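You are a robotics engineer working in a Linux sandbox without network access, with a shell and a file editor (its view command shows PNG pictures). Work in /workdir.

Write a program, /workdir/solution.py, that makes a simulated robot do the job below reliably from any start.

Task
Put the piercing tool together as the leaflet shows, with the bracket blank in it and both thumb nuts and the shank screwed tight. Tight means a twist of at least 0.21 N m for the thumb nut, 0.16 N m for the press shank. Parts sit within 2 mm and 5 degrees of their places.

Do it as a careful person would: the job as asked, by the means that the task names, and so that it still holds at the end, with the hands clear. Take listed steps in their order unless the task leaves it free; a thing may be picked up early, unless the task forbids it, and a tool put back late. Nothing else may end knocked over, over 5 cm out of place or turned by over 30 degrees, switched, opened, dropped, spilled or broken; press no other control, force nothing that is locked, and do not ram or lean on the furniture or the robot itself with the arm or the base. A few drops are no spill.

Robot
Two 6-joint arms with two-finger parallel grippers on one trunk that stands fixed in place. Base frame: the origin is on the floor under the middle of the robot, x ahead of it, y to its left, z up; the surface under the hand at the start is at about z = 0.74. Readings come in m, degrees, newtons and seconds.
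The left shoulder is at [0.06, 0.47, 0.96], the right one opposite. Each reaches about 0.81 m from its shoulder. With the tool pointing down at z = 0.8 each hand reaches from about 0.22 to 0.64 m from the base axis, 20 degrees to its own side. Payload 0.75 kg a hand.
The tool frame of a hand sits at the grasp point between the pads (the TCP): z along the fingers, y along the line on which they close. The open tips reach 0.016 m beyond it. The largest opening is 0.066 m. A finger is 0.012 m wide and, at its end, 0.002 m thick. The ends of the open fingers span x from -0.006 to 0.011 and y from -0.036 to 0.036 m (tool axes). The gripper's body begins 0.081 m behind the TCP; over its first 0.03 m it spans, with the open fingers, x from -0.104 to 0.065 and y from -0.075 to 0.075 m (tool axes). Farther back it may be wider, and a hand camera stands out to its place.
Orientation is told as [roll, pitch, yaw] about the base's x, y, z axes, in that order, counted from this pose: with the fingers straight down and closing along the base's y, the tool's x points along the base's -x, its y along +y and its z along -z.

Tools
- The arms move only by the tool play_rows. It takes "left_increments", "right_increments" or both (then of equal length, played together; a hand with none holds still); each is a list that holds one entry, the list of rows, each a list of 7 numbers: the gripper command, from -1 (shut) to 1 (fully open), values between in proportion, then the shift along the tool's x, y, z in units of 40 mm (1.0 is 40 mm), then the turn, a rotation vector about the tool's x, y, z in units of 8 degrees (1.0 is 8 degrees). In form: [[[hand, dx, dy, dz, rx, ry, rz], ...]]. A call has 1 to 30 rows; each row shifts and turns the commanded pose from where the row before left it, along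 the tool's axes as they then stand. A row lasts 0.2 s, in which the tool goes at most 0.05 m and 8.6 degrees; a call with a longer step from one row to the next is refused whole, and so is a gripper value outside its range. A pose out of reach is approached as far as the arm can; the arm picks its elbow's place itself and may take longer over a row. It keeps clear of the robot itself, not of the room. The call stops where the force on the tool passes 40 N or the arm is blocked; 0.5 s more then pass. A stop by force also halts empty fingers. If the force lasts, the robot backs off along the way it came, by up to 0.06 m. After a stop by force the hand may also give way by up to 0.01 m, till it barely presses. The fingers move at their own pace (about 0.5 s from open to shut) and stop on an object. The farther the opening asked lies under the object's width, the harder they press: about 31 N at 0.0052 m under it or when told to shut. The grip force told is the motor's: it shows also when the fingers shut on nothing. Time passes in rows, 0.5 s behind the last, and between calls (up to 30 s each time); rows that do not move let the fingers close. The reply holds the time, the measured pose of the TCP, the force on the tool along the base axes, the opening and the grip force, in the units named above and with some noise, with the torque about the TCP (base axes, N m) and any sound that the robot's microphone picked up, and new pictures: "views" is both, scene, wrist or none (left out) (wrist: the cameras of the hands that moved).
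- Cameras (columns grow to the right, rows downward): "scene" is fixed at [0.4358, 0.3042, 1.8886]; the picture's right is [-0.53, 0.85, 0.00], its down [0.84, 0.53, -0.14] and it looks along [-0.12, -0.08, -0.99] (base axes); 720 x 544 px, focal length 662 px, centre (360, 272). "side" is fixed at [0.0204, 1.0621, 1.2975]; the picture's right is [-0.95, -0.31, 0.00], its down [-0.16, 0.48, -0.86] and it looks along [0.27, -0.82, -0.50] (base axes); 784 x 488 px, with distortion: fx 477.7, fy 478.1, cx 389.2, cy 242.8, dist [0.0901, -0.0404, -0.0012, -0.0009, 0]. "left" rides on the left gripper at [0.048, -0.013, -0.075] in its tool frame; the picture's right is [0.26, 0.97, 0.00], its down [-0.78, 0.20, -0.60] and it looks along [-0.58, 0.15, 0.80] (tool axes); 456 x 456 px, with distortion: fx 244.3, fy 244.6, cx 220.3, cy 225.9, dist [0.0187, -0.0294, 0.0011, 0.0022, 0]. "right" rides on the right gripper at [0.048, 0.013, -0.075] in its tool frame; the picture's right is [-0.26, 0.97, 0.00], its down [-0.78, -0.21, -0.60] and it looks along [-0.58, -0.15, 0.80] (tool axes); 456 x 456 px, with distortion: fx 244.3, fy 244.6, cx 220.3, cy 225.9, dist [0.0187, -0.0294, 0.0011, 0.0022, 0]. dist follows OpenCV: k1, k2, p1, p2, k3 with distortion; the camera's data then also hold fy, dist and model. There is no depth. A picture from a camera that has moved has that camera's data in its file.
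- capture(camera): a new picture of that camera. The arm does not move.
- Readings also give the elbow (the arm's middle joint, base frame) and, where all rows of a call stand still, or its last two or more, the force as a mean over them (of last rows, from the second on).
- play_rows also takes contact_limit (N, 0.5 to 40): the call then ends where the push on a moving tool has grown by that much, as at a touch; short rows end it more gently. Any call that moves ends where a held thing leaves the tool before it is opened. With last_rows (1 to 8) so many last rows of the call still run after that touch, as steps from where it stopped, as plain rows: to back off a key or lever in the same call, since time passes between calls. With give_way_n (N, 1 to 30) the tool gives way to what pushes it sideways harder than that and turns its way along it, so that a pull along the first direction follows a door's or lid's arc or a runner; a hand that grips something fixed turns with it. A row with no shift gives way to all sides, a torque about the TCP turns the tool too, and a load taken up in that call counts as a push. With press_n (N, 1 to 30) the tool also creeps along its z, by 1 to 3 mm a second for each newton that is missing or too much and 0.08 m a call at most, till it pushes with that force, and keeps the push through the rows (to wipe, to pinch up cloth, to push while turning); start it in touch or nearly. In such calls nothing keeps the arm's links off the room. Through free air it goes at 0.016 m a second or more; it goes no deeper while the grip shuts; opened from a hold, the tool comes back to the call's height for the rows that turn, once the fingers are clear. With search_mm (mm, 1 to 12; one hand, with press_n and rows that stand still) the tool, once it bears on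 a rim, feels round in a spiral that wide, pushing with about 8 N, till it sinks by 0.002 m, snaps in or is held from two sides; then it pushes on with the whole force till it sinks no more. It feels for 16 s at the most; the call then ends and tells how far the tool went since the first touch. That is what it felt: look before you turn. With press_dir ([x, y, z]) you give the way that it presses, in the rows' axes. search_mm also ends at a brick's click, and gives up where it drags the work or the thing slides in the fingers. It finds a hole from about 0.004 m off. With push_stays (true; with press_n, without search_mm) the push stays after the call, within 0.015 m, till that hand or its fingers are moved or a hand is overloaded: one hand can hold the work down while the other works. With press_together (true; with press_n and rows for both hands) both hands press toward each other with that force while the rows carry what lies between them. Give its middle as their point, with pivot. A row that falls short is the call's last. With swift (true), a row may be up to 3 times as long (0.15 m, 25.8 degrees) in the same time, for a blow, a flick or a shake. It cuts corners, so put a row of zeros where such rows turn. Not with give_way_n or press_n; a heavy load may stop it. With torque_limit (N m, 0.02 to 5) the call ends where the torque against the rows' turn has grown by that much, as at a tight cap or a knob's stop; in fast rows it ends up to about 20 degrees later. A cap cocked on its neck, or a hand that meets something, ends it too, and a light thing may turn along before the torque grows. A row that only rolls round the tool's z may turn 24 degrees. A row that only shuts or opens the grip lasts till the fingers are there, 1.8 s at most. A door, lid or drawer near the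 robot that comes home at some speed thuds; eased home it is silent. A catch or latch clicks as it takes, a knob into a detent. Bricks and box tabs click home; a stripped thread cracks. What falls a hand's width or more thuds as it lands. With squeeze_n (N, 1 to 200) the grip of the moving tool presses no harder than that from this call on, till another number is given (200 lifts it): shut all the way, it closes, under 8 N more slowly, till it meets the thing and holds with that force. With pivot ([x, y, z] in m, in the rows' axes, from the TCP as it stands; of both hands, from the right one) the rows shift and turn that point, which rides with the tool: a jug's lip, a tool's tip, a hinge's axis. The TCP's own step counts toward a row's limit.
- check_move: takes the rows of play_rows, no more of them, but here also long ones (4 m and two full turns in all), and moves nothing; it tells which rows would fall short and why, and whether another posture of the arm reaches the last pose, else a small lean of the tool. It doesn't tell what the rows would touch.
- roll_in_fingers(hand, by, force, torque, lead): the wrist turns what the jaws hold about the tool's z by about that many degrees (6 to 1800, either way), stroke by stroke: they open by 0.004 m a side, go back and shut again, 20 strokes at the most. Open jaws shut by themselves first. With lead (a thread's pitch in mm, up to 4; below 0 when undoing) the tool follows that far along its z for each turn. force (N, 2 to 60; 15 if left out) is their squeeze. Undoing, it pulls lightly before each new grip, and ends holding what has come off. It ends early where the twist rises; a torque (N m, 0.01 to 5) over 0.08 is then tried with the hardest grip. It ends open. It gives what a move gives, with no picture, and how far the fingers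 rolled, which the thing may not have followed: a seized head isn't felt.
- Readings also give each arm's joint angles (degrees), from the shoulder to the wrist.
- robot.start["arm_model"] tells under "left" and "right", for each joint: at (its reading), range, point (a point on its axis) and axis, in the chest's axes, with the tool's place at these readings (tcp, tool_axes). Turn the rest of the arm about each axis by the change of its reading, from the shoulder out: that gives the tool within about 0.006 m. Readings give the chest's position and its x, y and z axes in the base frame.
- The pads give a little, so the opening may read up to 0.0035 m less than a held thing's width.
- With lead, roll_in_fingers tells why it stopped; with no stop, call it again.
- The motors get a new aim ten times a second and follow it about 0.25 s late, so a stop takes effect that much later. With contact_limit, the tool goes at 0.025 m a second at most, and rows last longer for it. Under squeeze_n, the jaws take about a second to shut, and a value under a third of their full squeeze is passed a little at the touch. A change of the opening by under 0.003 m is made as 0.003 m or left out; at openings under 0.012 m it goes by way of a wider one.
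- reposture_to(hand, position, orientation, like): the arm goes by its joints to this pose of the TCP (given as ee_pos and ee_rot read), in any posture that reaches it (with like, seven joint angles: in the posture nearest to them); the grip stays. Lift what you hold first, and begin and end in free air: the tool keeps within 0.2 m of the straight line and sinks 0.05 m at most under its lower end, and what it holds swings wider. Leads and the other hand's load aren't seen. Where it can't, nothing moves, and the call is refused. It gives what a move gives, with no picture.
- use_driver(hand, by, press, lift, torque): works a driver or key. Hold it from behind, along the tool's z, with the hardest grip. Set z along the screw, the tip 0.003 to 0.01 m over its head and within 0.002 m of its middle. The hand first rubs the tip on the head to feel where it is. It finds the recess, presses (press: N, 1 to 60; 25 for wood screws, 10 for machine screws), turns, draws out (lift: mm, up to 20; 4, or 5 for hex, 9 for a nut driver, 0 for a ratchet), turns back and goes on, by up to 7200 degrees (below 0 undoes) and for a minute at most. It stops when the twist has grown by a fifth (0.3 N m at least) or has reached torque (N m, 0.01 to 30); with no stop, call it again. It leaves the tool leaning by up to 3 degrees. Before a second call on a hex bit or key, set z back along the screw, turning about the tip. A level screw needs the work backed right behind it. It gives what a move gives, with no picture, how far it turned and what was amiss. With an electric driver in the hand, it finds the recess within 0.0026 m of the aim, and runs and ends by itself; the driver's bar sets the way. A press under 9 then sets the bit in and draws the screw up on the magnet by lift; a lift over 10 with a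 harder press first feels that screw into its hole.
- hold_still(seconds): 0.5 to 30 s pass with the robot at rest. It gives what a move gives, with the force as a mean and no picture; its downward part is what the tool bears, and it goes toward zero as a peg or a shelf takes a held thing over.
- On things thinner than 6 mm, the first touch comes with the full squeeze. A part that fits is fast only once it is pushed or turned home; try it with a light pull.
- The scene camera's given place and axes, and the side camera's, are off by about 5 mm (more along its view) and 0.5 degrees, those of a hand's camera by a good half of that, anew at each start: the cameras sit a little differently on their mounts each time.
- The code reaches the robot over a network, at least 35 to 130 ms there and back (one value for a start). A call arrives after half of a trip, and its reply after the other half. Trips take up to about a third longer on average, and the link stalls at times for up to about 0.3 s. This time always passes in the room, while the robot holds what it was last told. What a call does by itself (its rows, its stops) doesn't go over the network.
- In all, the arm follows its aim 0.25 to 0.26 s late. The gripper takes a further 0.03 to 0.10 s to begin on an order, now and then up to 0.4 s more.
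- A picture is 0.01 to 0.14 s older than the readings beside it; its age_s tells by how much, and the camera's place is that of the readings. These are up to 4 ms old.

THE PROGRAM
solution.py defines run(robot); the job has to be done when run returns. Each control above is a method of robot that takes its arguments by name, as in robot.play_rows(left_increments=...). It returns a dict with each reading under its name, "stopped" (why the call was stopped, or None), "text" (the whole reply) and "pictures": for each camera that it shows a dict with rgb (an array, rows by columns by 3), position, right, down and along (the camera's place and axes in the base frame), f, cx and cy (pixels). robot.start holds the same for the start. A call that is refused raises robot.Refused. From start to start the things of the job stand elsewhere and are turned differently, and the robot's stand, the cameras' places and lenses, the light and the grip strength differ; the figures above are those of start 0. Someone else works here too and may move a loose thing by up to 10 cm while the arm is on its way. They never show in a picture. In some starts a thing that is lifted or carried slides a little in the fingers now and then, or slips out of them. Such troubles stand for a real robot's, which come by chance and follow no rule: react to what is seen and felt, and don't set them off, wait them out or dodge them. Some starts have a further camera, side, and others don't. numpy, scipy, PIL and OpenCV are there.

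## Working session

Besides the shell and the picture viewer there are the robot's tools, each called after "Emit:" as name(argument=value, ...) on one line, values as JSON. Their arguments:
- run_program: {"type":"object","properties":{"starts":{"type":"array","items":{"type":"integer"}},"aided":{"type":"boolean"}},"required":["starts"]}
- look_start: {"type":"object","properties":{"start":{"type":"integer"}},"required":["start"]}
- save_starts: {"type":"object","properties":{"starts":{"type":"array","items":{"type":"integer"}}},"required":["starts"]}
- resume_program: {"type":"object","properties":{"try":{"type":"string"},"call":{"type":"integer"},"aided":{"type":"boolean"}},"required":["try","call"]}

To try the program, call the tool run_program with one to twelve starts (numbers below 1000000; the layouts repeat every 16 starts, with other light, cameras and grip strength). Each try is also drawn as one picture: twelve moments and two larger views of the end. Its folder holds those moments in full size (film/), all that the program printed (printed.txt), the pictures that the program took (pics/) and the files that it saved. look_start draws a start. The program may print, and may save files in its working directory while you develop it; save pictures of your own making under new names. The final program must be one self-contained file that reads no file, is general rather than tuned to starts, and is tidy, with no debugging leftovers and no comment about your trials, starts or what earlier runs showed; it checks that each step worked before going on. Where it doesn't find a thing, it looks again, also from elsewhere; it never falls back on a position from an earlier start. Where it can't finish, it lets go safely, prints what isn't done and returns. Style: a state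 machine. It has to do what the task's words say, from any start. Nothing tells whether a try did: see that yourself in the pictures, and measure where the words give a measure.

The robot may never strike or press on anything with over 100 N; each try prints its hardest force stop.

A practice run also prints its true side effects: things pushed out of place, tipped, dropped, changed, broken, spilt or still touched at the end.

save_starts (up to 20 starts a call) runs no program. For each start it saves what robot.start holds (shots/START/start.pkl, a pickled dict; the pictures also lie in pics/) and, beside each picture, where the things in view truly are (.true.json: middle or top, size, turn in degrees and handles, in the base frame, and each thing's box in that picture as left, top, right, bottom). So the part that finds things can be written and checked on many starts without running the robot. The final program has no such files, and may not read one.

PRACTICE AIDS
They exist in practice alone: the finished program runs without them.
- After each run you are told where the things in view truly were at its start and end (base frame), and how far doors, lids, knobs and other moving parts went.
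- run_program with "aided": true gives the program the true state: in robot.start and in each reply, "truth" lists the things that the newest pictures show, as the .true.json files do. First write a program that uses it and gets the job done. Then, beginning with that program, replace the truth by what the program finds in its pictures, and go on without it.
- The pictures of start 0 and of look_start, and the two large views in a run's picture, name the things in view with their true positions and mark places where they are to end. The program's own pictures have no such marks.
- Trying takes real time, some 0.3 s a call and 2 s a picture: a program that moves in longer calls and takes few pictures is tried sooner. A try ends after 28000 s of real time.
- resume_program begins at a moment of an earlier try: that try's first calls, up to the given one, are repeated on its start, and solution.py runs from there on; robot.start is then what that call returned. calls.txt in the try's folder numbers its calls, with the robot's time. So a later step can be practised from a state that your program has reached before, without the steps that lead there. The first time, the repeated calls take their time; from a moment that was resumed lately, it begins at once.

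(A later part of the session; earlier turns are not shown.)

```bash
cd /workdir && cat src/s20*.py src/s30*.py src/s35*.py; grep -n -i "leaflet" src/*.py; sed -n 1,149p src/s27*.py
```

```text
# ------------------------------------------------------------------ shapes

def rectangle(x0, x1, y0, y1, z):
    return np.array([[x0, y0, z], [x1, y0, z], [x1, y1, z], [x0, y1, z]], float)


def ring(x, y, z, radius, count):
    a = np.arange(count) * 2 * np.pi / count
    return np.stack([x + radius * np.cos(a), y + radius * np.sin(a), np.full(count, float(z))], 1)


class Shape:
    """The edges that a thing shows and the convex solids that it fills; built in mm, kept in m."""

    def __init__(self, spacing=2.0, shading=1.0):
        self.spacing = spacing
        self.shading = shading  # how much brightness counts beside colour in finding the edges
        self.points = np.zeros((0, 3))
        self.tangents = np.zeros((0, 3))
        self.cones = []
        self.solids = []

    def _add_edge(self, points, tangents):
        self.points = np.vstack([self.points, points * MM])
        self.tangents = np.vstack([self.tangents, tangents])

    def _shares(self, span):
        count = int(span / self.spacing + 0.137) + 1
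        return (np.arange(count)[:, None] + 0.5) / count

    def line(self, a, b):
        a, b = np.array(a, float), np.array(b, float)
        shares = self._shares(length(b - a))
        self._add_edge(a + shares * (b - a), np.tile((b - a) / length(b - a), (len(shares), 1)))
        return self

    def loop(self, corners):
        for a, b in zip(corners, np.roll(corners, -1, 0)):
            self.line(a, b)
        return self

    def circle(self, x, y, z, radius):
        unit = ring(0, 0, 0, 1, max(12, len(self._shares(2 * np.pi * radius))))
        self._add_edge([x, y, z] + radius * unit, np.cross(UP, unit))
        return self

    def solid(self, corners):
        corners = np.asarray(corners, float) * MM
        planes = ConvexHull(corners).equations
        first = np.unique(planes.round(7), axis=0, return_index=True)[1]
        self.solids.append((corners, planes[first]))
        return self

    def prism(self, bottom, top):
        for a, b in zip(bottom, top):
            self.line(a, b)
        return self.loop(bottom).loop(top).solid(np.vstack([bottom, top]))

    def box(self, x0, x1, y0, y1, z0, z1):
        return self.prism(rectangle(x0, x1, y0, y1, z0), rectangle(x0, x1, y0, y1, z1))

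    def cone(self, z0, r0, z1, r1, x=0.0, y=0.0, rims=(True, True)):
        for z, r, shown in ((z0, r0, rims[0]), (z1, r1, rims[1])):
            if shown:
                self.circle(x, y, z, r)
        shares = self._shares(z1 - z0)
        self.cones.append((np.array([x, y, z0, r0, z1, r1]) * MM, shares))
        return self.solid(np.vstack([ring(x, y, z0, r0, 16), ring(x, y, z1, r1, 16)]))

    def edges(self, eye):
        """Points and tangents of all edges, with the outlines of round parts as seen from eye."""
        points, tangents = [self.points], [self.tangents]
        for (x, y, z0, r0, z1, r1), shares in self.cones:
            dx, dy = eye[0] - x, eye[1] - y
            cosine = (r0 + (r1 - r0) * (eye[2] - z0) / (z1 - z0)) / max(np.hypot(dx, dy), 1e-9)
            if abs(cosine) >= 1:
                continue
            for side in (1, -1):
                a = np.arctan2(dy, dx) + side * np.arccos(cosine)
                low = np.array([x + r0 * np.cos(a), y + r0 * np.sin(a), z0])
                high = np.array([x + r1 * np.cos(a), y + r1 * np.sin(a), z1])
                points.append(low + shares * (high - low))
                tangents.append(np.tile((high - low) / length(high - low), (len(shares), 1)))
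        return np.vstack(points), np.vstack(tangents)

    def hides(self, points, eye, grown=0.0):
        """Which of the points lie behind or in one of the solids as seen from eye."""
        hidden = np.zeros(len(points), bool)
        spans = np.linalg.norm(points - eye, axis=1)
        rays = (points - eye) / spans[:, None]
        for corners, planes in self.solids:
            middle = corners.mean(0)
            size = np.linalg.norm(corners - middle, axis=1).max() + 2 * grown
            near = ~hidden & (length(middle - eye) ** 2 - (rays @ (middle - eye)) ** 2 < size ** 2)
            if near.any():
                rate = rays[near] @ planes[:, :3].T
                meet = (grown - planes[:, :3] @ eye - planes[:, 3]) / np.where(np.abs(rate) < 1e-12, 1e-12, rate)
                enter = np.where(rate <= -1e-12, meet, 0).max(1)
                leave = np.minimum(np.where(rate > -1e-12, meet, np.inf).min(1), spans[near])
                hidden[near] = leave - np.maximum(enter, 0) > 0.3 * MM
        return hidden

    def corners(self):
        return np.vstack([corners for corners, _ in self.solids])

    def middle(self):
        return (self.corners.min(0) + self.corners.max(0)) / 2

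    def radius(self):
        return np.linalg.norm(self.corners - self.middle, axis=1).max()


# ------------------------------------------------------------------ pictures

BLOOM = 0.39  # pixels by which blur moves an edge of full contrast towards its dark side


class Picture:
    """One picture with its lens; points are given in the camera's own frame."""

    def __init__(self, data):
        self.rgb = np.asarray(data["rgb"], np.float32)
        self.height, self.width = self.rgb.shape[:2]
        self.focal = np.array([data["f"], data.get("fy", data["f"])], float)
        self.centre = np.array([data["cx"], data["cy"]], float) - 0.5
        self.dist = np.array(data.get("dist", np.zeros(5)), float)
        self.told_pose = pose(Rotation.from_matrix(
            np.array([data["right"], data["down"], data["along"]], float).T).as_matrix(), data["position"])
        red, green, blue = np.log(cv2.GaussianBlur(self.rgb, (0, 0), 0.9) + 25).transpose(2, 0, 1)
        self.tones = np.dstack([cv2.GaussianBlur(0.4 * self.rgb.sum(2), (0, 0), 0.6),
                                130 * (red - blue), 65 * (2 * green - red - blue)])
        self._ridges = {}

    def project(self, points):
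        flat = points[..., :2] / np.maximum(points[..., 2:], 1e-3)
        flat = np.clip(flat, -1.6, 1.6)
        x, y = flat[..., 0], flat[..., 1]
        k1, k2, p1, p2, k3 = self.dist
        rr = x * x + y * y
        near = np.minimum(rr, 2.0)
        k = 1 + near * (k1 + near * (k2 + near * k3))
        bent = np.stack([x * k + 2 * p1 * x * y + p2 * (rr + 2 * x * x),
                         y * k + p1 * (rr + 2 * y * y) + 2 * p2 * x * y], -1)
        return bent * self.focal + self.centre

    def covers(self, pixels, border=2):
        u, v = pixels[..., 0], pixels[..., 1]
        return (u > border) & (v > border) & (u < self.width - 1 - border) & (v < self.height - 1 - border)

    @staticmethod
    def sample(image, pixels):
        """The image's values at a 2-D array of pixels."""
        return cv2.remap(image, pixels.astype(np.float32), None, cv2.INTER_LINEAR, borderMode=cv2.BORDER_REPLICATE)

    def ridges(self, shading):
        """For eight directions of the normal: how surely an edge passes each pixel or close by."""
        if shading not in self._ridges:
            tones = self.tones * np.array([shading, 1, 1], np.float32)
            gx, gy = cv2.Sobel(tones, -1, 1, 0) / 8, cv2.Sobel(tones, -1, 0, 1) / 8
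            xx, xy, yy = (gx * gx).sum(2), (gx * gy).sum(2), (gy * gy).sum(2)
            slope, angle = np.sqrt(xx + yy), 0.5 * np.arctan2(2 * xy, xx - yy)
            pixels = np.dstack(np.meshgrid(np.arange(self.width), np.arange(self.height)))
            across = np.dstack([np.cos(angle), np.sin(angle)])
            crest = (slope >= self.sample(slope, pixels + across)) & (slope >= self.sample(slope, pixels - across))
            ridge, maps = crest * sureness(slope), []
            for k in range(8):
                thin = (ridge * np.cos(angle - k * np.pi / 8) ** 8).astype(np.float32)
                near = cv2.dilate(thin, None)
                maps.append(np.maximum(thin, np.maximum(0.75 * near, 0.3 * cv2.dilate(near, None))))
            self._ridges[shading] = np.array(maps)
        return self._ridges[shading]

    def nearest_edges(self, pixels, normals, reach, shading):
        """For each pixel the offset along its normal to the likeliest edge, and how sure that edge is."""
        offsets = np.arange(-reach - 1, reach + 1.01, 0.5)
        line = pixels[:, None] + offsets[:, None] * normals[:, None]
        along = normals[:, None, ::-1] * [-1, 1]
        profile = sum(self.sample(self.tones, line + k * along) for k in (-1, 0, 1)) * [shading / 3, 1 / 3, 1 / 3]
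        slope, offsets = np.linalg.norm(profile[:, 2:] - profile[:, :-2], axis=2), offsets[1:-1]
        crest = (slope[:, 1:-1] > slope[:, :-2]) & (slope[:, 1:-1] >= slope[:, 2:])
        merit = crest * np.sqrt(slope[:, 1:-1]) * np.exp(-(offsets[1:-1] / reach) ** 2)
        best, rows = merit.argmax(1) + 1, np.arange(len(pixels))
        before, peak, after = slope[rows, best - 1], slope[rows, best], slope[rows, best + 1]
        between_samples = np.clip(0.25 * (before - after) / np.minimum(before - 2 * peak + after, -1e-6), -0.25, 0.25)
        found = offsets[best] + between_samples
        behind, ahead = self.sample(self.tones, pixels[:, None] + (found[:, None] + [-2, 2])[..., None] * normals[:, None])[..., 0].T + 8
        return found + BLOOM * (ahead - behind) / (ahead + behind), (merit.max(1) > 0) * sureness(peak)


def sureness(slope):
    """From 0 for a slope that grain or wood could make to 1 for a clear edge."""
    return np.clip((slope - 2.0) / 6.0, 0, 1)


# ------------------------------------------------------------------ fitting a shape's edges to a picture

class Outline:
    """The edges that a shape at the pose T (camera's frame) should show, with their motion in the picture."""

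    def __init__(self, picture, shape, T, hidden):
        self.picture, self.shape = picture, shape
        eye = inverse(T)[:3, 3]
        points, tangents = shape.edges(eye)
        seen = carry(T, points)
        keep = np.nonzero((seen[:, 2] > 15 * MM) & picture.covers(picture.project(seen), 4))[0]
        keep = keep[~shape.hides(points[keep], eye)]
        keep = keep[~hidden(seen[keep])]
        self.points, self.tangents = points[keep], tangents[keep]
        self.move_to(T)
        self.in_view = self.spans.sum() >= 20

    def move_to(self, T):
        self.pose = T
        seen = carry(T, self.points)
        self.pixels = self.picture.project(seen)
        slopes = np.stack([self.picture.project(seen + 1e-5 * axis) - self.pixels for axis in np.eye(3)], 2) / 1e-5
        run = np.einsum("nij,nj->ni", slopes, self.tangents @ T[:3, :3].T) * self.shape.spacing * MM
        self.spans = np.linalg.norm(run, axis=1) + 1e-9
        self.normals = run[:, ::-1] * [-1, 1] / self.spans[:, None]
        self.motion = np.concatenate([slopes, np.cross((seen - T[:3, 3])[:, None], slopes)], 2)
        self.across = np.einsum("ni,nij->nj", self.normals, self.motion)

    def likely_steps(self, root, count):
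        """The best distinct steps of a grid over the spread root @ root.T, and whether that grid was coarse."""
        picks = np.searchsorted(np.cumsum(self.spans), (np.arange(110) + 0.5) / 110 * self.spans.sum())
        _, sizes, ways = np.linalg.svd(self.across[picks] @ root / np.sqrt(len(picks)), full_matrices=False)
        stride = 0.9
        while np.prod(2 * np.floor(3.2 * sizes / stride) + 1) > 40000:
            stride *= 1.1
        reach = np.floor(3.2 * sizes / stride)
        grid = np.stack(np.meshgrid(*[np.arange(-n, n + 1) for n in reach]), -1).reshape(-1, 6)
        steps = grid * stride / np.maximum(sizes, 1e-9)
        inside = (steps ** 2).sum(1) < 3.6 ** 2
        grid, steps = grid[inside], steps[inside] @ ways
        shifts = (steps.astype(np.float32) @ (self.motion[picks] @ root).reshape(-1, 6).T.astype(np.float32))
        spots = (shifts + (self.pixels[picks].ravel() + 0.5).astype(np.float32)).astype(np.int32)
        turn = np.round(np.arctan2(self.normals[picks, 1], self.normals[picks, 0]) / (np.pi / 8)).astype(int) % 8
        merit = self.picture.ridges(self.shape.shading)[
            turn, spots[:, 1::2].clip(0, self.picture.height - 1), spots[:, ::2].clip(0, self.picture.width - 1)].mean(1)
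        merit -= 0.005 * (steps ** 2).sum(1)
        best = []
        while len(best) < count and merit.max() > max(0.05, 0.75 * (best[0][0] if best else 0)):
            k = merit.argmax()
            best.append((merit[k], steps[k]))
            merit[((grid - grid[k]) ** 2).sum(1) * stride ** 2 < 4] = -1
        return [step for _, step in best] or [np.zeros(6)], stride > 1.3

    def settle(self, expected, root, reaches):
        """Moves the pose onto the picture's edges; sets share, the part of the outline that was found."""
        for reach in reaches:
            offsets, sure = self.picture.nearest_edges(self.pixels, self.normals, reach, self.shape.shading)
            weights = sure * np.minimum(self.spans / 4, 1) / 0.35 ** 2 / (1 + (offsets / (0.4 * reach)) ** 2) ** 2
            self.information = self.across.T @ (self.across * weights[:, None])
            self.pull = self.across.T @ (weights * offsets) + self.information @ between(expected, self.pose)
            self.deviation = np.linalg.solve(np.eye(6) + root.T @ self.information @ root, root.T @ self.pull)
            self.found = sure * np.exp(-0.5 * (offsets / 0.8) ** 2)
            self.move_to(nudged(expected, root @ self.deviation))
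        self.share = float(self.found @ self.spans / self.spans.sum())
        self.merit = self.share - 0.004 * self.deviation @ self.deviation
        return self

    @property
    def explained(self):
        """About how many pixels of the picture's edges it accounts for; edges that fall together count once."""
        mask, half = np.zeros((self.picture.height, self.picture.width), np.uint8), self.normals[:, ::-1] * [0.5, -0.5] * self.spans[:, None]
        strokes = np.stack([self.pixels - half, self.pixels + half], 1)[self.found > 0.4]
        cv2.polylines(mask, np.round(16 * strokes).astype(np.int32), False, 1, 3, cv2.LINE_8, 4)
        return mask.sum() / 5

    @property
    def worth(self):
        """How well it does against outlines of other shapes: the edges that it accounts for, less some for those it misses."""
        return self.explained - self.spans.sum() * (0.35 * (1 - self.share) + 0.004 * self.deviation @ self.deviation)


def fit_outline(picture, shape, expected, spread, hidden):
    """The outline that fits best near the expected pose, or None where too little of it is in view."""
    values, vectors = np.linalg.eigh(spread)
    root = vectors * np.sqrt(np.maximum(values, 0))

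    def settled(T, reaches):
        outline = Outline(picture, shape, T, hidden)
        return outline.settle(expected, root, reaches) if outline.in_view else None

    centre, best = Outline(picture, shape, expected, hidden), None
    for scale in (1.0, 0.3):
        if not centre.in_view:
            break
        steps, coarse = centre.likely_steps(scale * root, 4)
        rivals = [settled(nudged(centre.pose, scale * root @ step), (3, 2, 2, 1.5)) for step in steps] + [best]
        centre = best = max(filter(None, rivals), key=lambda outline: outline.merit, default=None)
        if best is None or not coarse:
            break
    return best and settled(best.pose, (2, 1.5, 1.5))


src/s10_geometry.py:1:"""Puts the piercing tool together as the leaflet shows, and screws the thumb nuts and the shank tight.
src/s10_geometry.py:4:are and how a part sits in the fingers. Job, at the end, is the state machine that takes the leaflet's steps in order:
src/s25_parts.py:84:def leaflet_shape():
src/s27_kinds.py:89:LEAFLET = Kind("leaflet", leaflet_shape(), "steel", [Rest(360)], rough=5)
src/s27_kinds.py:114:KINDS = [LEAFLET, BASE, BLOCK, DIE_PLATE, BUSH, BLANK, SPACER, SPRING, PUNCH_PLATE, PUNCH, TOP_PLATE, NUT, SHANK]
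src/s50_table.py:117:        least_seen, slack, best = 0.12 if kind is LEAFLET else 0.62, np.ceil(np.ones(2) * reach / CELL).astype(int), None
src/s50_table.py:124:            gain = np.where(seen > least_seen, overlap ** 2 / energy * (1 if kind is LEAFLET else np.sqrt(seen)), 0)
src/s50_table.py:137:        if share < (0.2 if kind.colour == "brass" else 0.4) or (kind.colour == "steel" and kind is not LEAFLET and yellow > 0.15):
src/s50_table.py:143:        yaws = np.arange(-125, -54, 5) * DEG if kind is LEAFLET else np.arange(0, rest.period + 1e-6, stride)
src/s50_table.py:165:                if find.kind is LEAFLET:
src/s50_table.py:166:                    fits = all(other.kind is not LEAFLET for other in finds)
src/s50_table.py:172:                    free &= ~self.silhouette(find.kind.shape, find.pose, 12 * MM if find.kind is LEAFLET else 4 * MM)
src/s50_table.py:181:                height = carry(rest.pose, kind.shape.middle)[2] * (kind is not LEAFLET)
src/s50_table.py:184:                if (0.1 if kind is LEAFLET else 0.3) * size < area < 14 * size:
src/s60_bench.py:179:        return [thing for thing in self.things if thing.parent is self.room and thing.kind not in (BASE, LEAFLET)]
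src/s60_bench.py:202:                margin = 10 * MM if thing.kind is LEAFLET else 2 * MM if thing in self.loose() else 0.0
src/s60_bench.py:224:        screens += [(thing.kind.shape, thing.pose, 14 * MM if thing.kind is LEAFLET else 4 * MM)
src/s60_bench.py:234:        once = [kind for kind in (BASE, LEAFLET) if self.first(kind)]
src/s60_bench.py:254:        if kind in (BASE, LEAFLET):  # these are found while the cameras' errors are still unknown
src/s80_job.py:75:            for kind, margin in ((BASE, 10 * MM), (LEAFLET, 15 * MM)):
src/s80_job.py:87:        """Finds the base and the leaflet: from above, with the arms in one stance after another, else with the hands' cameras."""
src/s80_job.py:95:        for kind in (LEAFLET, BASE):
src/s80_job.py:115:                        if bench.first(LEAFLET):
src/s80_job.py:116:                            view.observe(bench.first(LEAFLET))
class Rest:
    """A way of resting on the table: the thing's pose there, and the turn after which it looks the same.

    The odds weigh it when things are sought; the toll is what it costs to set the thing down that way.
    """

    def __init__(self, period, R=None, shift=(0, 0, 0), odds=1.0, toll=0.0):
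        self.period, self.odds, self.toll = period * DEG, odds, toll
        self.pose = pose(R, np.array(shift) * MM)

    def at(self, x, y, yaw):
        return pose(rot_z(yaw), (x, y, TABLE)) @ self.pose

    def place_of(self, T):
        spot = T @ inverse(self.pose)
        return spot[0, 3], spot[1, 3], np.arctan2(spot[1, 0], spot[0, 0])


def lying(height, radius, period=180, odds=0.8, toll=3):
    return Rest(period, rot_y(90 * DEG), (-height / 2, 0, radius), odds, toll)


WIDEST, PAD_MIDDLE, PAD_HALF_WIDTH, TIPS = 66 * MM, 3.25 * MM, 5.15 * MM, 16.5 * MM
SLIGHT_LEANS = [0] + [way * lean for lean in (3, 6, 10, 15, 20, 26, 32, 38, 44) for way in (1, -1)]
ALL_LEANS = SLIGHT_LEANS + [way * lean for lean in (50, 56, 70, 80, 90, 100, 110) for way in (1, -1)]
SIDE_ON_LEANS = [lean for lean in ALL_LEANS if not -40 < lean < 60]  # the hand's camera sees a slender part from the side


class Grip:
    """How a part is held (mm): across y of one of the frames, so deep past the middle, the fingers nowhere below lowest.

    A grip that fits may take the part right to its seat.
    """

    def __init__(self, width, middle, depth, lowest, on_axis=False, leans=SLIGHT_LEANS, frames=(np.eye(4),), fits=True):
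        self.width, self.fits = width * MM, fits
        self.to_take, self.to_let_go = np.minimum(np.array([width + 9, max(width + 5, 23)]) * MM, WIDEST)
        self.pad = np.array([1.2 * MM if on_axis else PAD_MIDDLE, 0, TIPS - depth * MM])
        self.tools = np.array([frame @ self._tool(lean * DEG, middle * MM, lowest * MM) for frame in frames for lean in leans])

    def _tool(self, lean, middle, lowest):
        """The tool's pose when it leans so far about the line on which the fingers close."""
        R = rot_y(lean) @ TOOL_DOWN
        T = pose(R, middle * UP - R @ self.pad)
        tips = carry(T, [(PAD_MIDDLE + side * PAD_HALF_WIDTH, 0, TIPS) for side in (1, -1)])
        return raised(T, max(0.0, lowest - tips[:, 2].min()))


def frames_at(xs, yaws=(0,), rest=Rest(0)):
    """Frames for a grip: so far along x and so turned on the table, with the part at that rest."""
    return [inverse(rest.pose) @ pose(rot_z(yaw * DEG), (x * MM, 0, 0)) for x in xs for yaw in yaws]


class Press(Grip):
    """Nearly shut fingers on the top of a resting part, astride it where it lies on its round side."""

    def __init__(self, shape, rest):
        corners = carry(rest.pose, shape.corners)
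        top, radius = corners[:, 2].max(), (abs(rest.pose[2, 2]) < 0.2) * np.ptp(corners[:, 2]) / 2 / MM
        axis = (*corners[corners[:, 2] > top - 1 * MM, :2].mean(0), top - radius * MM)
        frames = [inverse(rest.pose) @ pose(rot_z(yaw * DEG) @ rot_x(roll * DEG), axis)
                  for yaw in ((0, 180) if rest.period else (0,)) for roll in (0, 20, -20)]
        super().__init__(1.1 * radius, radius, 0, radius, leans=(0, 20, -20, 35, -35), frames=frames, fits=False)
        self.to_take = self.to_let_go = self.width


class Kind:
    """A kind of thing; least_share of its outline has to be seen, and its shape is right to within rough (mm).

    Its other grip is for awkward places; by its ends it can be drawn nearer.
    """

    def __init__(self, name, shape, colour, rests, grip=None, other_grip=None, ends=None, weight=0.0, least_share=0.5, rough=0.15):
        self.name, self.shape, self.colour, self.rests = name, shape, colour, rests
        self.grip, self.grips, self.ends = grip, [grip, other_grip] if other_grip else [grip], ends
        self.weight, self.least_share = weight, least_share
        self.roughness = spread_of(rough, min(2.0, 0.5 * rough * MM / shape.radius / DEG))
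        self.period = rests[0].period
        self.round = self.period == 0


def tube(name, colour, height, radius, bore, grip, **options):
    """A kind that stands or lies; lying, it can also be taken by its end faces."""
    rest = lying(height, radius)
    by_faces = Grip(height, radius, radius - 3.5, 1.5, leans=(0, 15, -15, 32, -32, 44, -44), frames=frames_at((0,), (-90, 90), rest), fits=False)
    return Kind(name, tube_shape(height, radius, bore), colour, [Rest(0), rest], grip, by_faces, **options)


LEAFLET = Kind("leaflet", leaflet_shape(), "steel", [Rest(360)], rough=5)
BASE = Kind("base", base_shape(), "steel", [Rest(180)], rough=0.2)
BLOCK = Kind("wooden block", Shape(2).box(-45, 45, -20, 20, 0, 28).circle(24, 0, 28, 4.25).circle(-24, 0, 28, 4.25),
             "orange", [Rest(180)], least_share=0.4, rough=0.6)
DIE_PLATE = Kind("die plate", die_plate_shape(), "steel", [Rest(180)], Grip(18, 22, 7, 14.5),
                 Grip(62.6, 26, 4, 19, leans=ALL_LEANS, frames=frames_at((0,), (-90, 90))), ends=Grip(43.6, 6.5, 4, 2, frames=frames_at((-52, 52))),
                 weight=7, rough=0.25)
BUSH = tube("die bush", "steel", 14, 7.88, 2.5, Grip(16, 10.5, 2.5, 7.7, leans=ALL_LEANS))
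BLANK = Kind("bracket blank", blank_shape(), "steel", [Rest(360)], Grip(11.5, 20, 3.6, 16.3, frames=frames_at((-5,), (0, 180))),
             least_share=0.42, rough=0.2)
SPACER = tube("brass spacer", "brass", 20, 11, 6.5, Grip(22, 15, 4, 10, leans=ALL_LEANS))
SPRING = tube("die spring", "red", 38, 11.5, 6.5, Grip(23, 28, 7, 18, leans=ALL_LEANS), least_share=0.45, rough=0.3)
PUNCH_PLATE = Kind("punch plate", plate_shape(19.85, 9.85, [(POST_X, 6.75), (PUNCH_X, 4.45)]), "steel", [Rest(180)],
                   Grip(40, 5.5, 4, 1.5), ends=Grip(40, 5.5, 4, 1.5, frames=frames_at((-88, -45, 45, 88))), weight=6.2, rough=0.25)
PUNCH_LYING, SHANK_LYING = Rest(360, rot_y(84 * DEG), (-24, 0, 3)), lying(44, 13.2, 360, odds=1, toll=0)
NUT_ON_RIM, NUT_UPTURNED = lying(14.6, 14.6, 360, toll=6), Rest(0, rot_y(180 * DEG), (0, 0, 14.6), odds=0, toll=np.inf)
PUNCH = Kind("piercing punch", punch_shape(), "steel", [Rest(0, odds=0, toll=np.inf), PUNCH_LYING], Grip(14, 43, 3, 37, leans=SIDE_ON_LEANS),
             Grip(48, 4.5, 4, 0.6, frames=frames_at((0,), (-90, 90), PUNCH_LYING), fits=False), least_share=0.33, rough=0.3)
TOP_PLATE = Kind("top plate", plate_shape(19.75, 15, [(POST_X, 6.65)]).cone(15, 4, 25, 4, rims=(False, True)), "steel", [Rest(180)],
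                 Grip(40, 8, 6, 2), Grip(8, 20.5, 4, 16, leans=(-44, -32, -15, 15, 32, 44), frames=frames_at((0,), range(0, 180, 30)), fits=False),
                 weight=3.5, rough=0.25)
NUT = Kind("thumb nut", nut_shape(), "brass", [Rest(0), NUT_ON_RIM, NUT_UPTURNED], Grip(29.4, 9.5, 6, 3.5, on_axis=True),
           Grip(29.4, 5, 4.5, 0.8, leans=(-50, -44, -38, 38, 44, 50), frames=frames_at((0,), (0,), NUT_UPTURNED), fits=False), least_share=0.45)
SHANK = Kind("press shank", shank_shape(), "steel", [Rest(0, odds=0.8), SHANK_LYING], Grip(26, 20, 8, 8, on_axis=True, leans=ALL_LEANS),
             Grip(44, 13, 6, 2, frames=frames_at((0,), (-90, 90), SHANK_LYING), fits=False), weight=1.6)
KINDS = [LEAFLET, BASE, BLOCK, DIE_PLATE, BUSH, BLANK, SPACER, SPRING, PUNCH_PLATE, PUNCH, TOP_PLATE, NUT, SHANK]
TWINS = {PUNCH_PLATE: TOP_PLATE, TOP_PLATE: PUNCH_PLATE}
HOST_PLACES = {host: pose(p=z * MM * UP) for host, z in ((BASE, 0), (DIE_PLATE, 18), (PUNCH_PLATE, 76.4), (TOP_PLATE, 86))}


class Step:
    """A part's seat on a host that is there already (mm).

    Its guide takes it entry over the seat; from drop over the seat it is let go, or screwed down to the torque.
    It comes down so far outside the seat, where something stands close by on the inside.
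    """

    def __init__(self, kind, host, x, z, entry, drop=0.0, torque=None, outside=0.0):
        self.kind, self.host, self.torque = kind, host, torque
        self.seat = pose(p=np.array([x, 0, z]) * MM)
        self.place = HOST_PLACES[host] @ self.seat
        self.entry, self.drop, self.outside = entry * MM, drop * MM, np.sign(x) * outside * MM
        self.name = kind.name + ("" if x == 0 else " on the right" if x > 0 else " on the left")


def pair(kind, host, x, z, **options):
    return [Step(kind, host, end * x, z, **options) for end in (1, -1)]


STEPS = [Step(DIE_PLATE, BASE, 0, 18, entry=6.75),
         *pair(BUSH, DIE_PLATE, PUNCH_X, 0, entry=12.2, drop=6.5, outside=5),
         Step(BLANK, DIE_PLATE, 0, 14, entry=19.15, drop=4.2),
         *pair(SPACER, BASE, POST_X, 18, entry=97.7),
         *pair(SPRING, BASE, POST_X, 38, entry=77.7),
         Step(PUNCH_PLATE, BASE, 0, 76.4, entry=39.3),
         *pair(PUNCH, PUNCH_PLATE, PUNCH_X, -28, entry=38, drop=2.5),
         Step(TOP_PLATE, BASE, 0, 86, entry=29.7),
         *pair(NUT, BASE, POST_X, 101, entry=14.7, drop=8, torque=0.21),
         Step(SHANK, TOP_PLATE, 0, 15, entry=10.3, drop=7, torque=0.16)]
```

```bash
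cd /workdir && sed -n 80,105p src/s25*.py; sed -n 1,212p src/s70*.py; ls runs | tail -30; ls runs/074_start170 runs/074_start170/pics | head -80
```

```text
    shape = Shape(1.5).cone(0, 13.2, 26, 13.2).cone(26, 10.1, 34, 10.1, rims=(False, False))
    return shape.cone(34, 13.2, 42.4, 13.2, rims=(True, False)).cone(42.4, 13.2, 44, 11.6, rims=(False, True))


def leaflet_shape():
    board = np.array([(-210, -72, 1), (210, -72, 1), (210, 45, 287), (-210, 45, 287)], float)
    return Shape(8).loop(board).solid(np.vstack([board, board + [0, 4, 0]])).solid(
        [(x, y, z) for x in (-200, 200) for y, z in ((-66, 0), (72, 0), (10, 190))])


def finger_shape(opening):
    """Both fingers in the tool's frame."""
    shape = Shape(2)
    for side in (1, -1):
        y = opening / MM / 2
        tip = rectangle(-1.9, 8.4, side * y, side * (y + 0.1), 16.5)
        knuckle = rectangle(-20, 18, side * (y + 4.9), side * (y + 25.3), -35)
        for a, b in zip(tip, knuckle):
            shape.line(a, b)
        shape.line(tip[0], tip[1]).solid(np.vstack([tip, knuckle]))
        for x in (-10, 8.6):
            shape.line((1.9, side * (y + 1.7), -1.4), (x, side * (y + 4.9), -35))
        shape.solid(np.vstack([knuckle, rectangle(-26, 18, side * (y + 4), side * (y + 30), -70)]))
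    return shape


# ------------------------------------------------------------------ moving a hand

BEARING, LEAST_LAG = 12.0, 1.6 * MM  # more force (N) and more lag than the joints' friction accounts for


class Trouble(Exception):
    """Something did not go as it should."""


class Route:
    """Finds a way for a hand and what it holds through free air: straight up, across and straight down."""
    ROOMY = 22 * MM

    def __init__(self, bench, hand):
        self.hand, self.obstacles = hand, bench.obstacles()
        self.points = hand_points(hand.side, hand.opening)[0]
        if hand.held:
            self.points = np.vstack([self.points, carry(hand.held.local, part_points(hand.held.kind.shape))])

    def gaps(self, tools):
        """How far the hand stays from the known things, and from the height of things that may have been moved."""
        points = carry_all(tools, self.points)
        gaps = np.minimum(self.obstacles.gaps(points), points[..., 2] - TABLE - 20 * MM).min(1)
        return np.minimum(gaps, room_by_trunk(self.hand.side, tools) + 8 * MM)

    def _column(self, T, extra):
        """The joints from T straight up till there is room, and extra beyond that, as far as the arm reaches."""
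        tools = np.array([raised(T, height) for height in np.arange(0, 0.3, 0.01)])
        joints = joints_for(self.hand.side, tools)
        within_reach = np.append(np.isfinite(strain(joints[1:])), False).argmin()
        roomy = np.append(self.gaps(tools) >= self.ROOMY, True).argmax()
        return joints[:min(within_reach, roomy + int(extra / 0.01)) + 1]

    def rise(self):
        """Takes the hand straight up till there is room; returns whether it got there."""
        hand, column = self.hand, self._column(self.hand.pose, 0)
        if len(column) > 1:
            hand.follow([q - hand.joint_errors(q) for q in column[1:]], 10 * MM)
        return miss(hand, tool_at(hand.side, column[-1]))[2] < 14 * MM

    def _across(self, first, last, pull):
        """From first to last by way of postures that are drawn in towards the shoulder by that share."""
        drawn_in = [q + pull * np.array([0, -5 * DEG - q[1], 100 * DEG - q[2], -q[3], 80 * DEG - q[4], 0]) for q in (first, last)]
        corners = [first, *drawn_in, last]
        return np.vstack([first] + [np.linspace(a, b, int(np.abs(b - a).max() / (2 * DEG)) + 2)[1:] for a, b in zip(corners, corners[1:])])

    def to(self, T):
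        """The readings along the best way to the tool pose T."""
        hand, best = self.hand, (np.inf, None)
        utmost = np.clip(joints_for(hand.side, T), LOWEST_JOINTS - 2 * DEG, HIGHEST_JOINTS + 2 * DEG)
        if length(between(tool_at(hand.side, utmost), T)[:3]) > 3 * MM:
            raise Trouble("the " + hand.side + " hand cannot reach there")
        for extra in (0, 0.04, 0.1):
            up, down = self._column(hand.pose, extra), self._column(T, extra)[::-1]
            up[0] = hand.true_joints
            for pull in (0, 0.2, 0.5, 1):
                across = self._across(up[-1], down[0], pull)
                tools = np.array([tool_at(hand.side, q) for q in across])
                gaps, way = self.gaps(tools), np.linalg.norm(np.diff(tools[:, :3, 3], axis=0), axis=1)
                cost = 0.01 * (len(up) + len(down)) + (way + 0.002) @ (1 + 60 * np.clip(1 - gaps[1:] / self.ROOMY, 0, 1) ** 2)
                if cost < best[0] and gaps.min() >= min(11 * MM, gaps[0], gaps[-1]) - 3 * MM:
                    best = cost, np.vstack([up, across, down])
        if best[1] is None:
            raise Trouble("no free way for the " + hand.side + " hand")
        return np.array([q - hand.joint_errors(q) for q in best[1][1:-1]] + [hand.reading_at(T)])


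def travel(bench, hand, T):
    stopped = hand.follow(Route(bench, hand).to(T))
    if stopped:
        raise Trouble(stopped)


def glide(hand, T, pace=15 * MM):
    stopped = hand.follow(hand.line_to(T, hand.business_end), pace)
    if stopped:
        raise Trouble(stopped)


def miss(hand, T):
    """How far the hand's business end is from where it would be with the tool at T."""
    return carry(T, hand.business_end) - carry(hand.pose, hand.business_end)


def settle(hand, T, tolerance, slack=1.5 * MM, tries=5):
    """Goes to T again until the hand is within the tolerance sideways and within the slack of its height, or bears on something."""
    bias = hand.bias
    for _ in range(tries):
        off = miss(hand, T)
        if length(off[:2]) < tolerance and abs(off[2]) < slack and length(between(hand.pose, T)[3:]) < 1.5 * DEG:
            return True
        glide(hand, T)
        if hand.support > BEARING and miss(hand, T)[2] < -1 * MM:
            hand.bias = bias
            glide(hand, raised(hand.pose, 0.5 * MM))
            break
    return False


def lower(hand, T, stride, push, leeway=np.inf):
    """Goes down to T in strides, unless something holds the hand up with about that push.

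    Returns the way left, which is endless if the hand has strayed sideways by more than the leeway.
    """
    bias, lag = hand.bias, max(push * hand.softness(), LEAST_LAG)
    due = left = -miss(hand, T)[2]
    while left > 0.9 * MM and left - due < lag:
        due = max(due - stride, min(due - 1.5 * MM, 0), left - lag - stride / 2)
        glide(hand, raised(T, due), stride / 2.5)
        hand.bias, left = bias, -miss(hand, T)[2]
        if length(miss(hand, T)[:2]) > leeway:
            return np.inf
    return left


def comes_up(hand, pull):
    """Whether the hand rises with what it holds under about that pull."""
    bias, start = hand.bias, hand.pose
    for height in np.arange(2 * MM, pull * hand.softness() + 3.6 * MM, 1.5 * MM):
        glide(hand, raised(start, height))
        hand.bias = bias
        if hand.pose[2, 3] - start[2, 3] > 2.5 * MM:
            return True
    hand.relax()
    return False


def drag_nearer(bench, hand, limit):
    """Draws the held part along the table, by the freest way, to where its load on the shoulder is within the limit."""
    route, inward, rivals = Route(bench, hand), (SHOULDER[hand.side] - hand.pose[:3, 3]) * [1, 1, 0], []
    for turn in np.arange(-60, 61, 15) * DEG:
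        way = rot_z(turn) @ inward / length(inward)
        tools = np.array([shifted(hand.pose, distance * way) for distance in np.arange(0, 0.15, 0.005)])
        count = np.append(shoulder_load(joints_for(hand.side, tools[:-1]), hand.payload) < limit, True).argmax() + 1
        gap = route.obstacles.gaps(carry_all(tools[count // 3:count], route.points)).min()
        rivals.append((min(gap, 12 * MM) - count * 0.2 * MM, tools[count - 1]))
    hand.payload = 0.5 * hand.held.kind.weight
    glide(hand, max(rivals, key=lambda rival: rival[0])[1], 6 * MM)
    hand.hold(hand.held)


def way_into_the_open(bench, hand, thing):
    """The shift along the table that gives the thing most room, and that it and the hand on it are free to make."""
    obstacles, rivals = bench.obstacles(but=thing), []
    part, fingers = carry(thing.pose, part_points(thing.kind.shape)), carry(hand.pose, hand_points(hand.side, hand.opening)[0])
    for turn in np.arange(0, 360, 20) * DEG:
        way = rot_z(turn) @ [35 * MM, 0, 0]
        tool, shifts = shifted(hand.pose, way)[None], np.linspace(0.2, 1, 5)[:, None, None] * way
        gaps = obstacles.gaps(part + shifts)
        tightest = np.minimum(np.minimum(gaps.min(1), obstacles.gaps(fingers + shifts).min(1)), 3 * MM)
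        on_table = bench.top[tuple(np.round((thing.middle + 1.7 * way)[:2] / CELL - MAP_CORNER / CELL).astype(int))]
        room = gaps[-1].mean() + gaps[-1].min() + 2 * tightest.sum() + min(room_by_trunk(hand.side, tool)[0], FAR_ENOUGH)
        room += obstacles.gaps((thing.middle + way + 0.1 * UP)[None], 0.12)[0]
        rivals.append((room + on_table - 2 * MM * min(posture_costs(hand.side, tool, LOOK_RISE)[0], 5), way))
    return max(rivals, key=lambda rival: rival[0])[1]


def room_to_turn(bench, hand, tool_at_angle, thing):
    """The angles between which the open hand may turn to and fro round the thing without touching anything."""
    tools = np.array([tool_at_angle(angle) for angle in np.arange(-34, 35) * 10 * DEG])
    q = joints_for(hand.side, tools)
    q = q - hand.joint_errors(q[34])
    free = free_to_turn(hand.side, tools, q, bench.obstacles(but=thing), thing.kind.grip.to_take,
                        min(32 * DEG, q[34, 2] - 3 * DEG), max(LIFTING_LIMIT, shoulder_load(q[34], 0) + 0.1))
    return -10 * DEG * np.append(free[33::-1], False).argmin(), 10 * DEG * np.append(free[35:], False).argmin()


def likeliest_hole(misses):
    """Where to aim next, as a shift from the believed seat, when the part has met the rim at those shifts."""
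    grid = np.arange(-3, 3.01, 0.25) * MM
    shifts = np.stack(np.meshgrid(grid, grid, [0]), -1).reshape(-1, 3)
    chance = (1 + (shifts ** 2).sum(1) / (1.2 * MM) ** 2) ** -2
    for missed in misses:
        chance *= 1 - 0.7 * np.exp(-((shifts - missed)[:, :2] ** 2).sum(1) / (0.8 * MM) ** 2)
    return shifts[chance.argmax()]


def park(bench, hand, outward=90 * DEG):
    """Folds the arm and swings it so far out to its own side."""
    R = rot_z(outward if hand.side == "left" else -outward)
    T = pose(R @ TOOL_DOWN, SHOULDER[hand.side] + R @ [0.25, 0, 0.08])
    away = length(miss(hand, T)) > 40 * MM
    if away:
        travel(bench, hand, T)
    if away or not hand.aim_known:
        hand.reset_aim()


def viewpoint(bench, hand, point, distance, shunned, slant):
    """A tool pose, unlike the shunned ones, from which the camera sees the point past the fingers at about that slant."""
    mount = hand.camera.local
    sight = mount[:3, :3] @ [0, -0.37, 0.93]
    tools, costs = [], []
    for yaw in np.arange(0, 360, 15) * DEG:
        for pitch in np.array([-45, -30, -15, 0, 15, 30]) * DEG:
            R = rot_z(yaw) @ rot_y(pitch) @ TOOL_DOWN
            for stretch in (1, 1.25, 1.5):
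                tools.append(pose(R, point - R @ (mount[:3, 3] + stretch * distance * sight)))
                costs.append(3 * (stretch - 1) + 2 * (1 + 3 * slant) * (np.arccos(-(R @ sight)[2]) - slant) ** 2)
    tools = np.array(tools)
    costs = costs + posture_costs(hand.side, tools, 10 * MM)
    eyes = tools[:, :3] @ mount[:, 3]
    costs += 5 * np.sum([thing.kind.shape.hides(carry(inverse(thing.pose), eyes), carry(inverse(thing.pose), point), 2 * MM)
                         for thing in bench.things], 0)
    for other in shunned:
        costs += 4 * np.exp(2 * (np.einsum("nij,ij->n", tools[:, :3, :3], other[:3, :3]) - 3))
    possible = np.nonzero(np.isfinite(costs))[0]
    if len(possible):
        possible = possible[Route(bench, hand).gaps(tools[possible]) > 20 * MM]
    return tools[possible[costs[possible].argmin()]] if len(possible) else None


067_start144
068_start152
068_start153
068_start155
068_start156
068_start157
068_start158
068_start159
068_start160
068_start161
068_start162
068_start163
068_start164
069_start159
070_start159
071_start159
072_start159
073_start165
073_start166
073_start167
073_start168
073_start169
073_start170
073_start171
073_start172
073_start173
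073_start174
073_start175
073_start178
074_start170
runs/074_start170:
calls.txt
film
film.png
log.txt
pics
printed.txt
rec.pkl
solution.py
w

runs/074_start170/pics:
000_left.json
000_left.png
000_right.json
000_right.png
000_scene.json
000_scene.png
000_side.json
000_side.png
008_scene.json
008_scene.png
011_left.json
011_left.png
013_left.json
013_left.png
020_right.json
020_right.png
023_right.json
023_right.png
029_left.json
029_left.png
032_left.json
032_left.png
039_right.json
039_right.png
042_right.json
042_right.png
046_right.json
046_right.png
047_right.json
047_right.png
054_left.json
054_left.png
056_left.json
056_left.png
061_left.json
061_left.png
066_scene.json
066_scene.png
069_right.json
069_right.png
071_right.json
071_right.png
074_right.json
074_right.png
079_left.json
079_left.png
081_left.json
081_left.png
084_left.json
084_left.png
087_scene.json
087_scene.png
```

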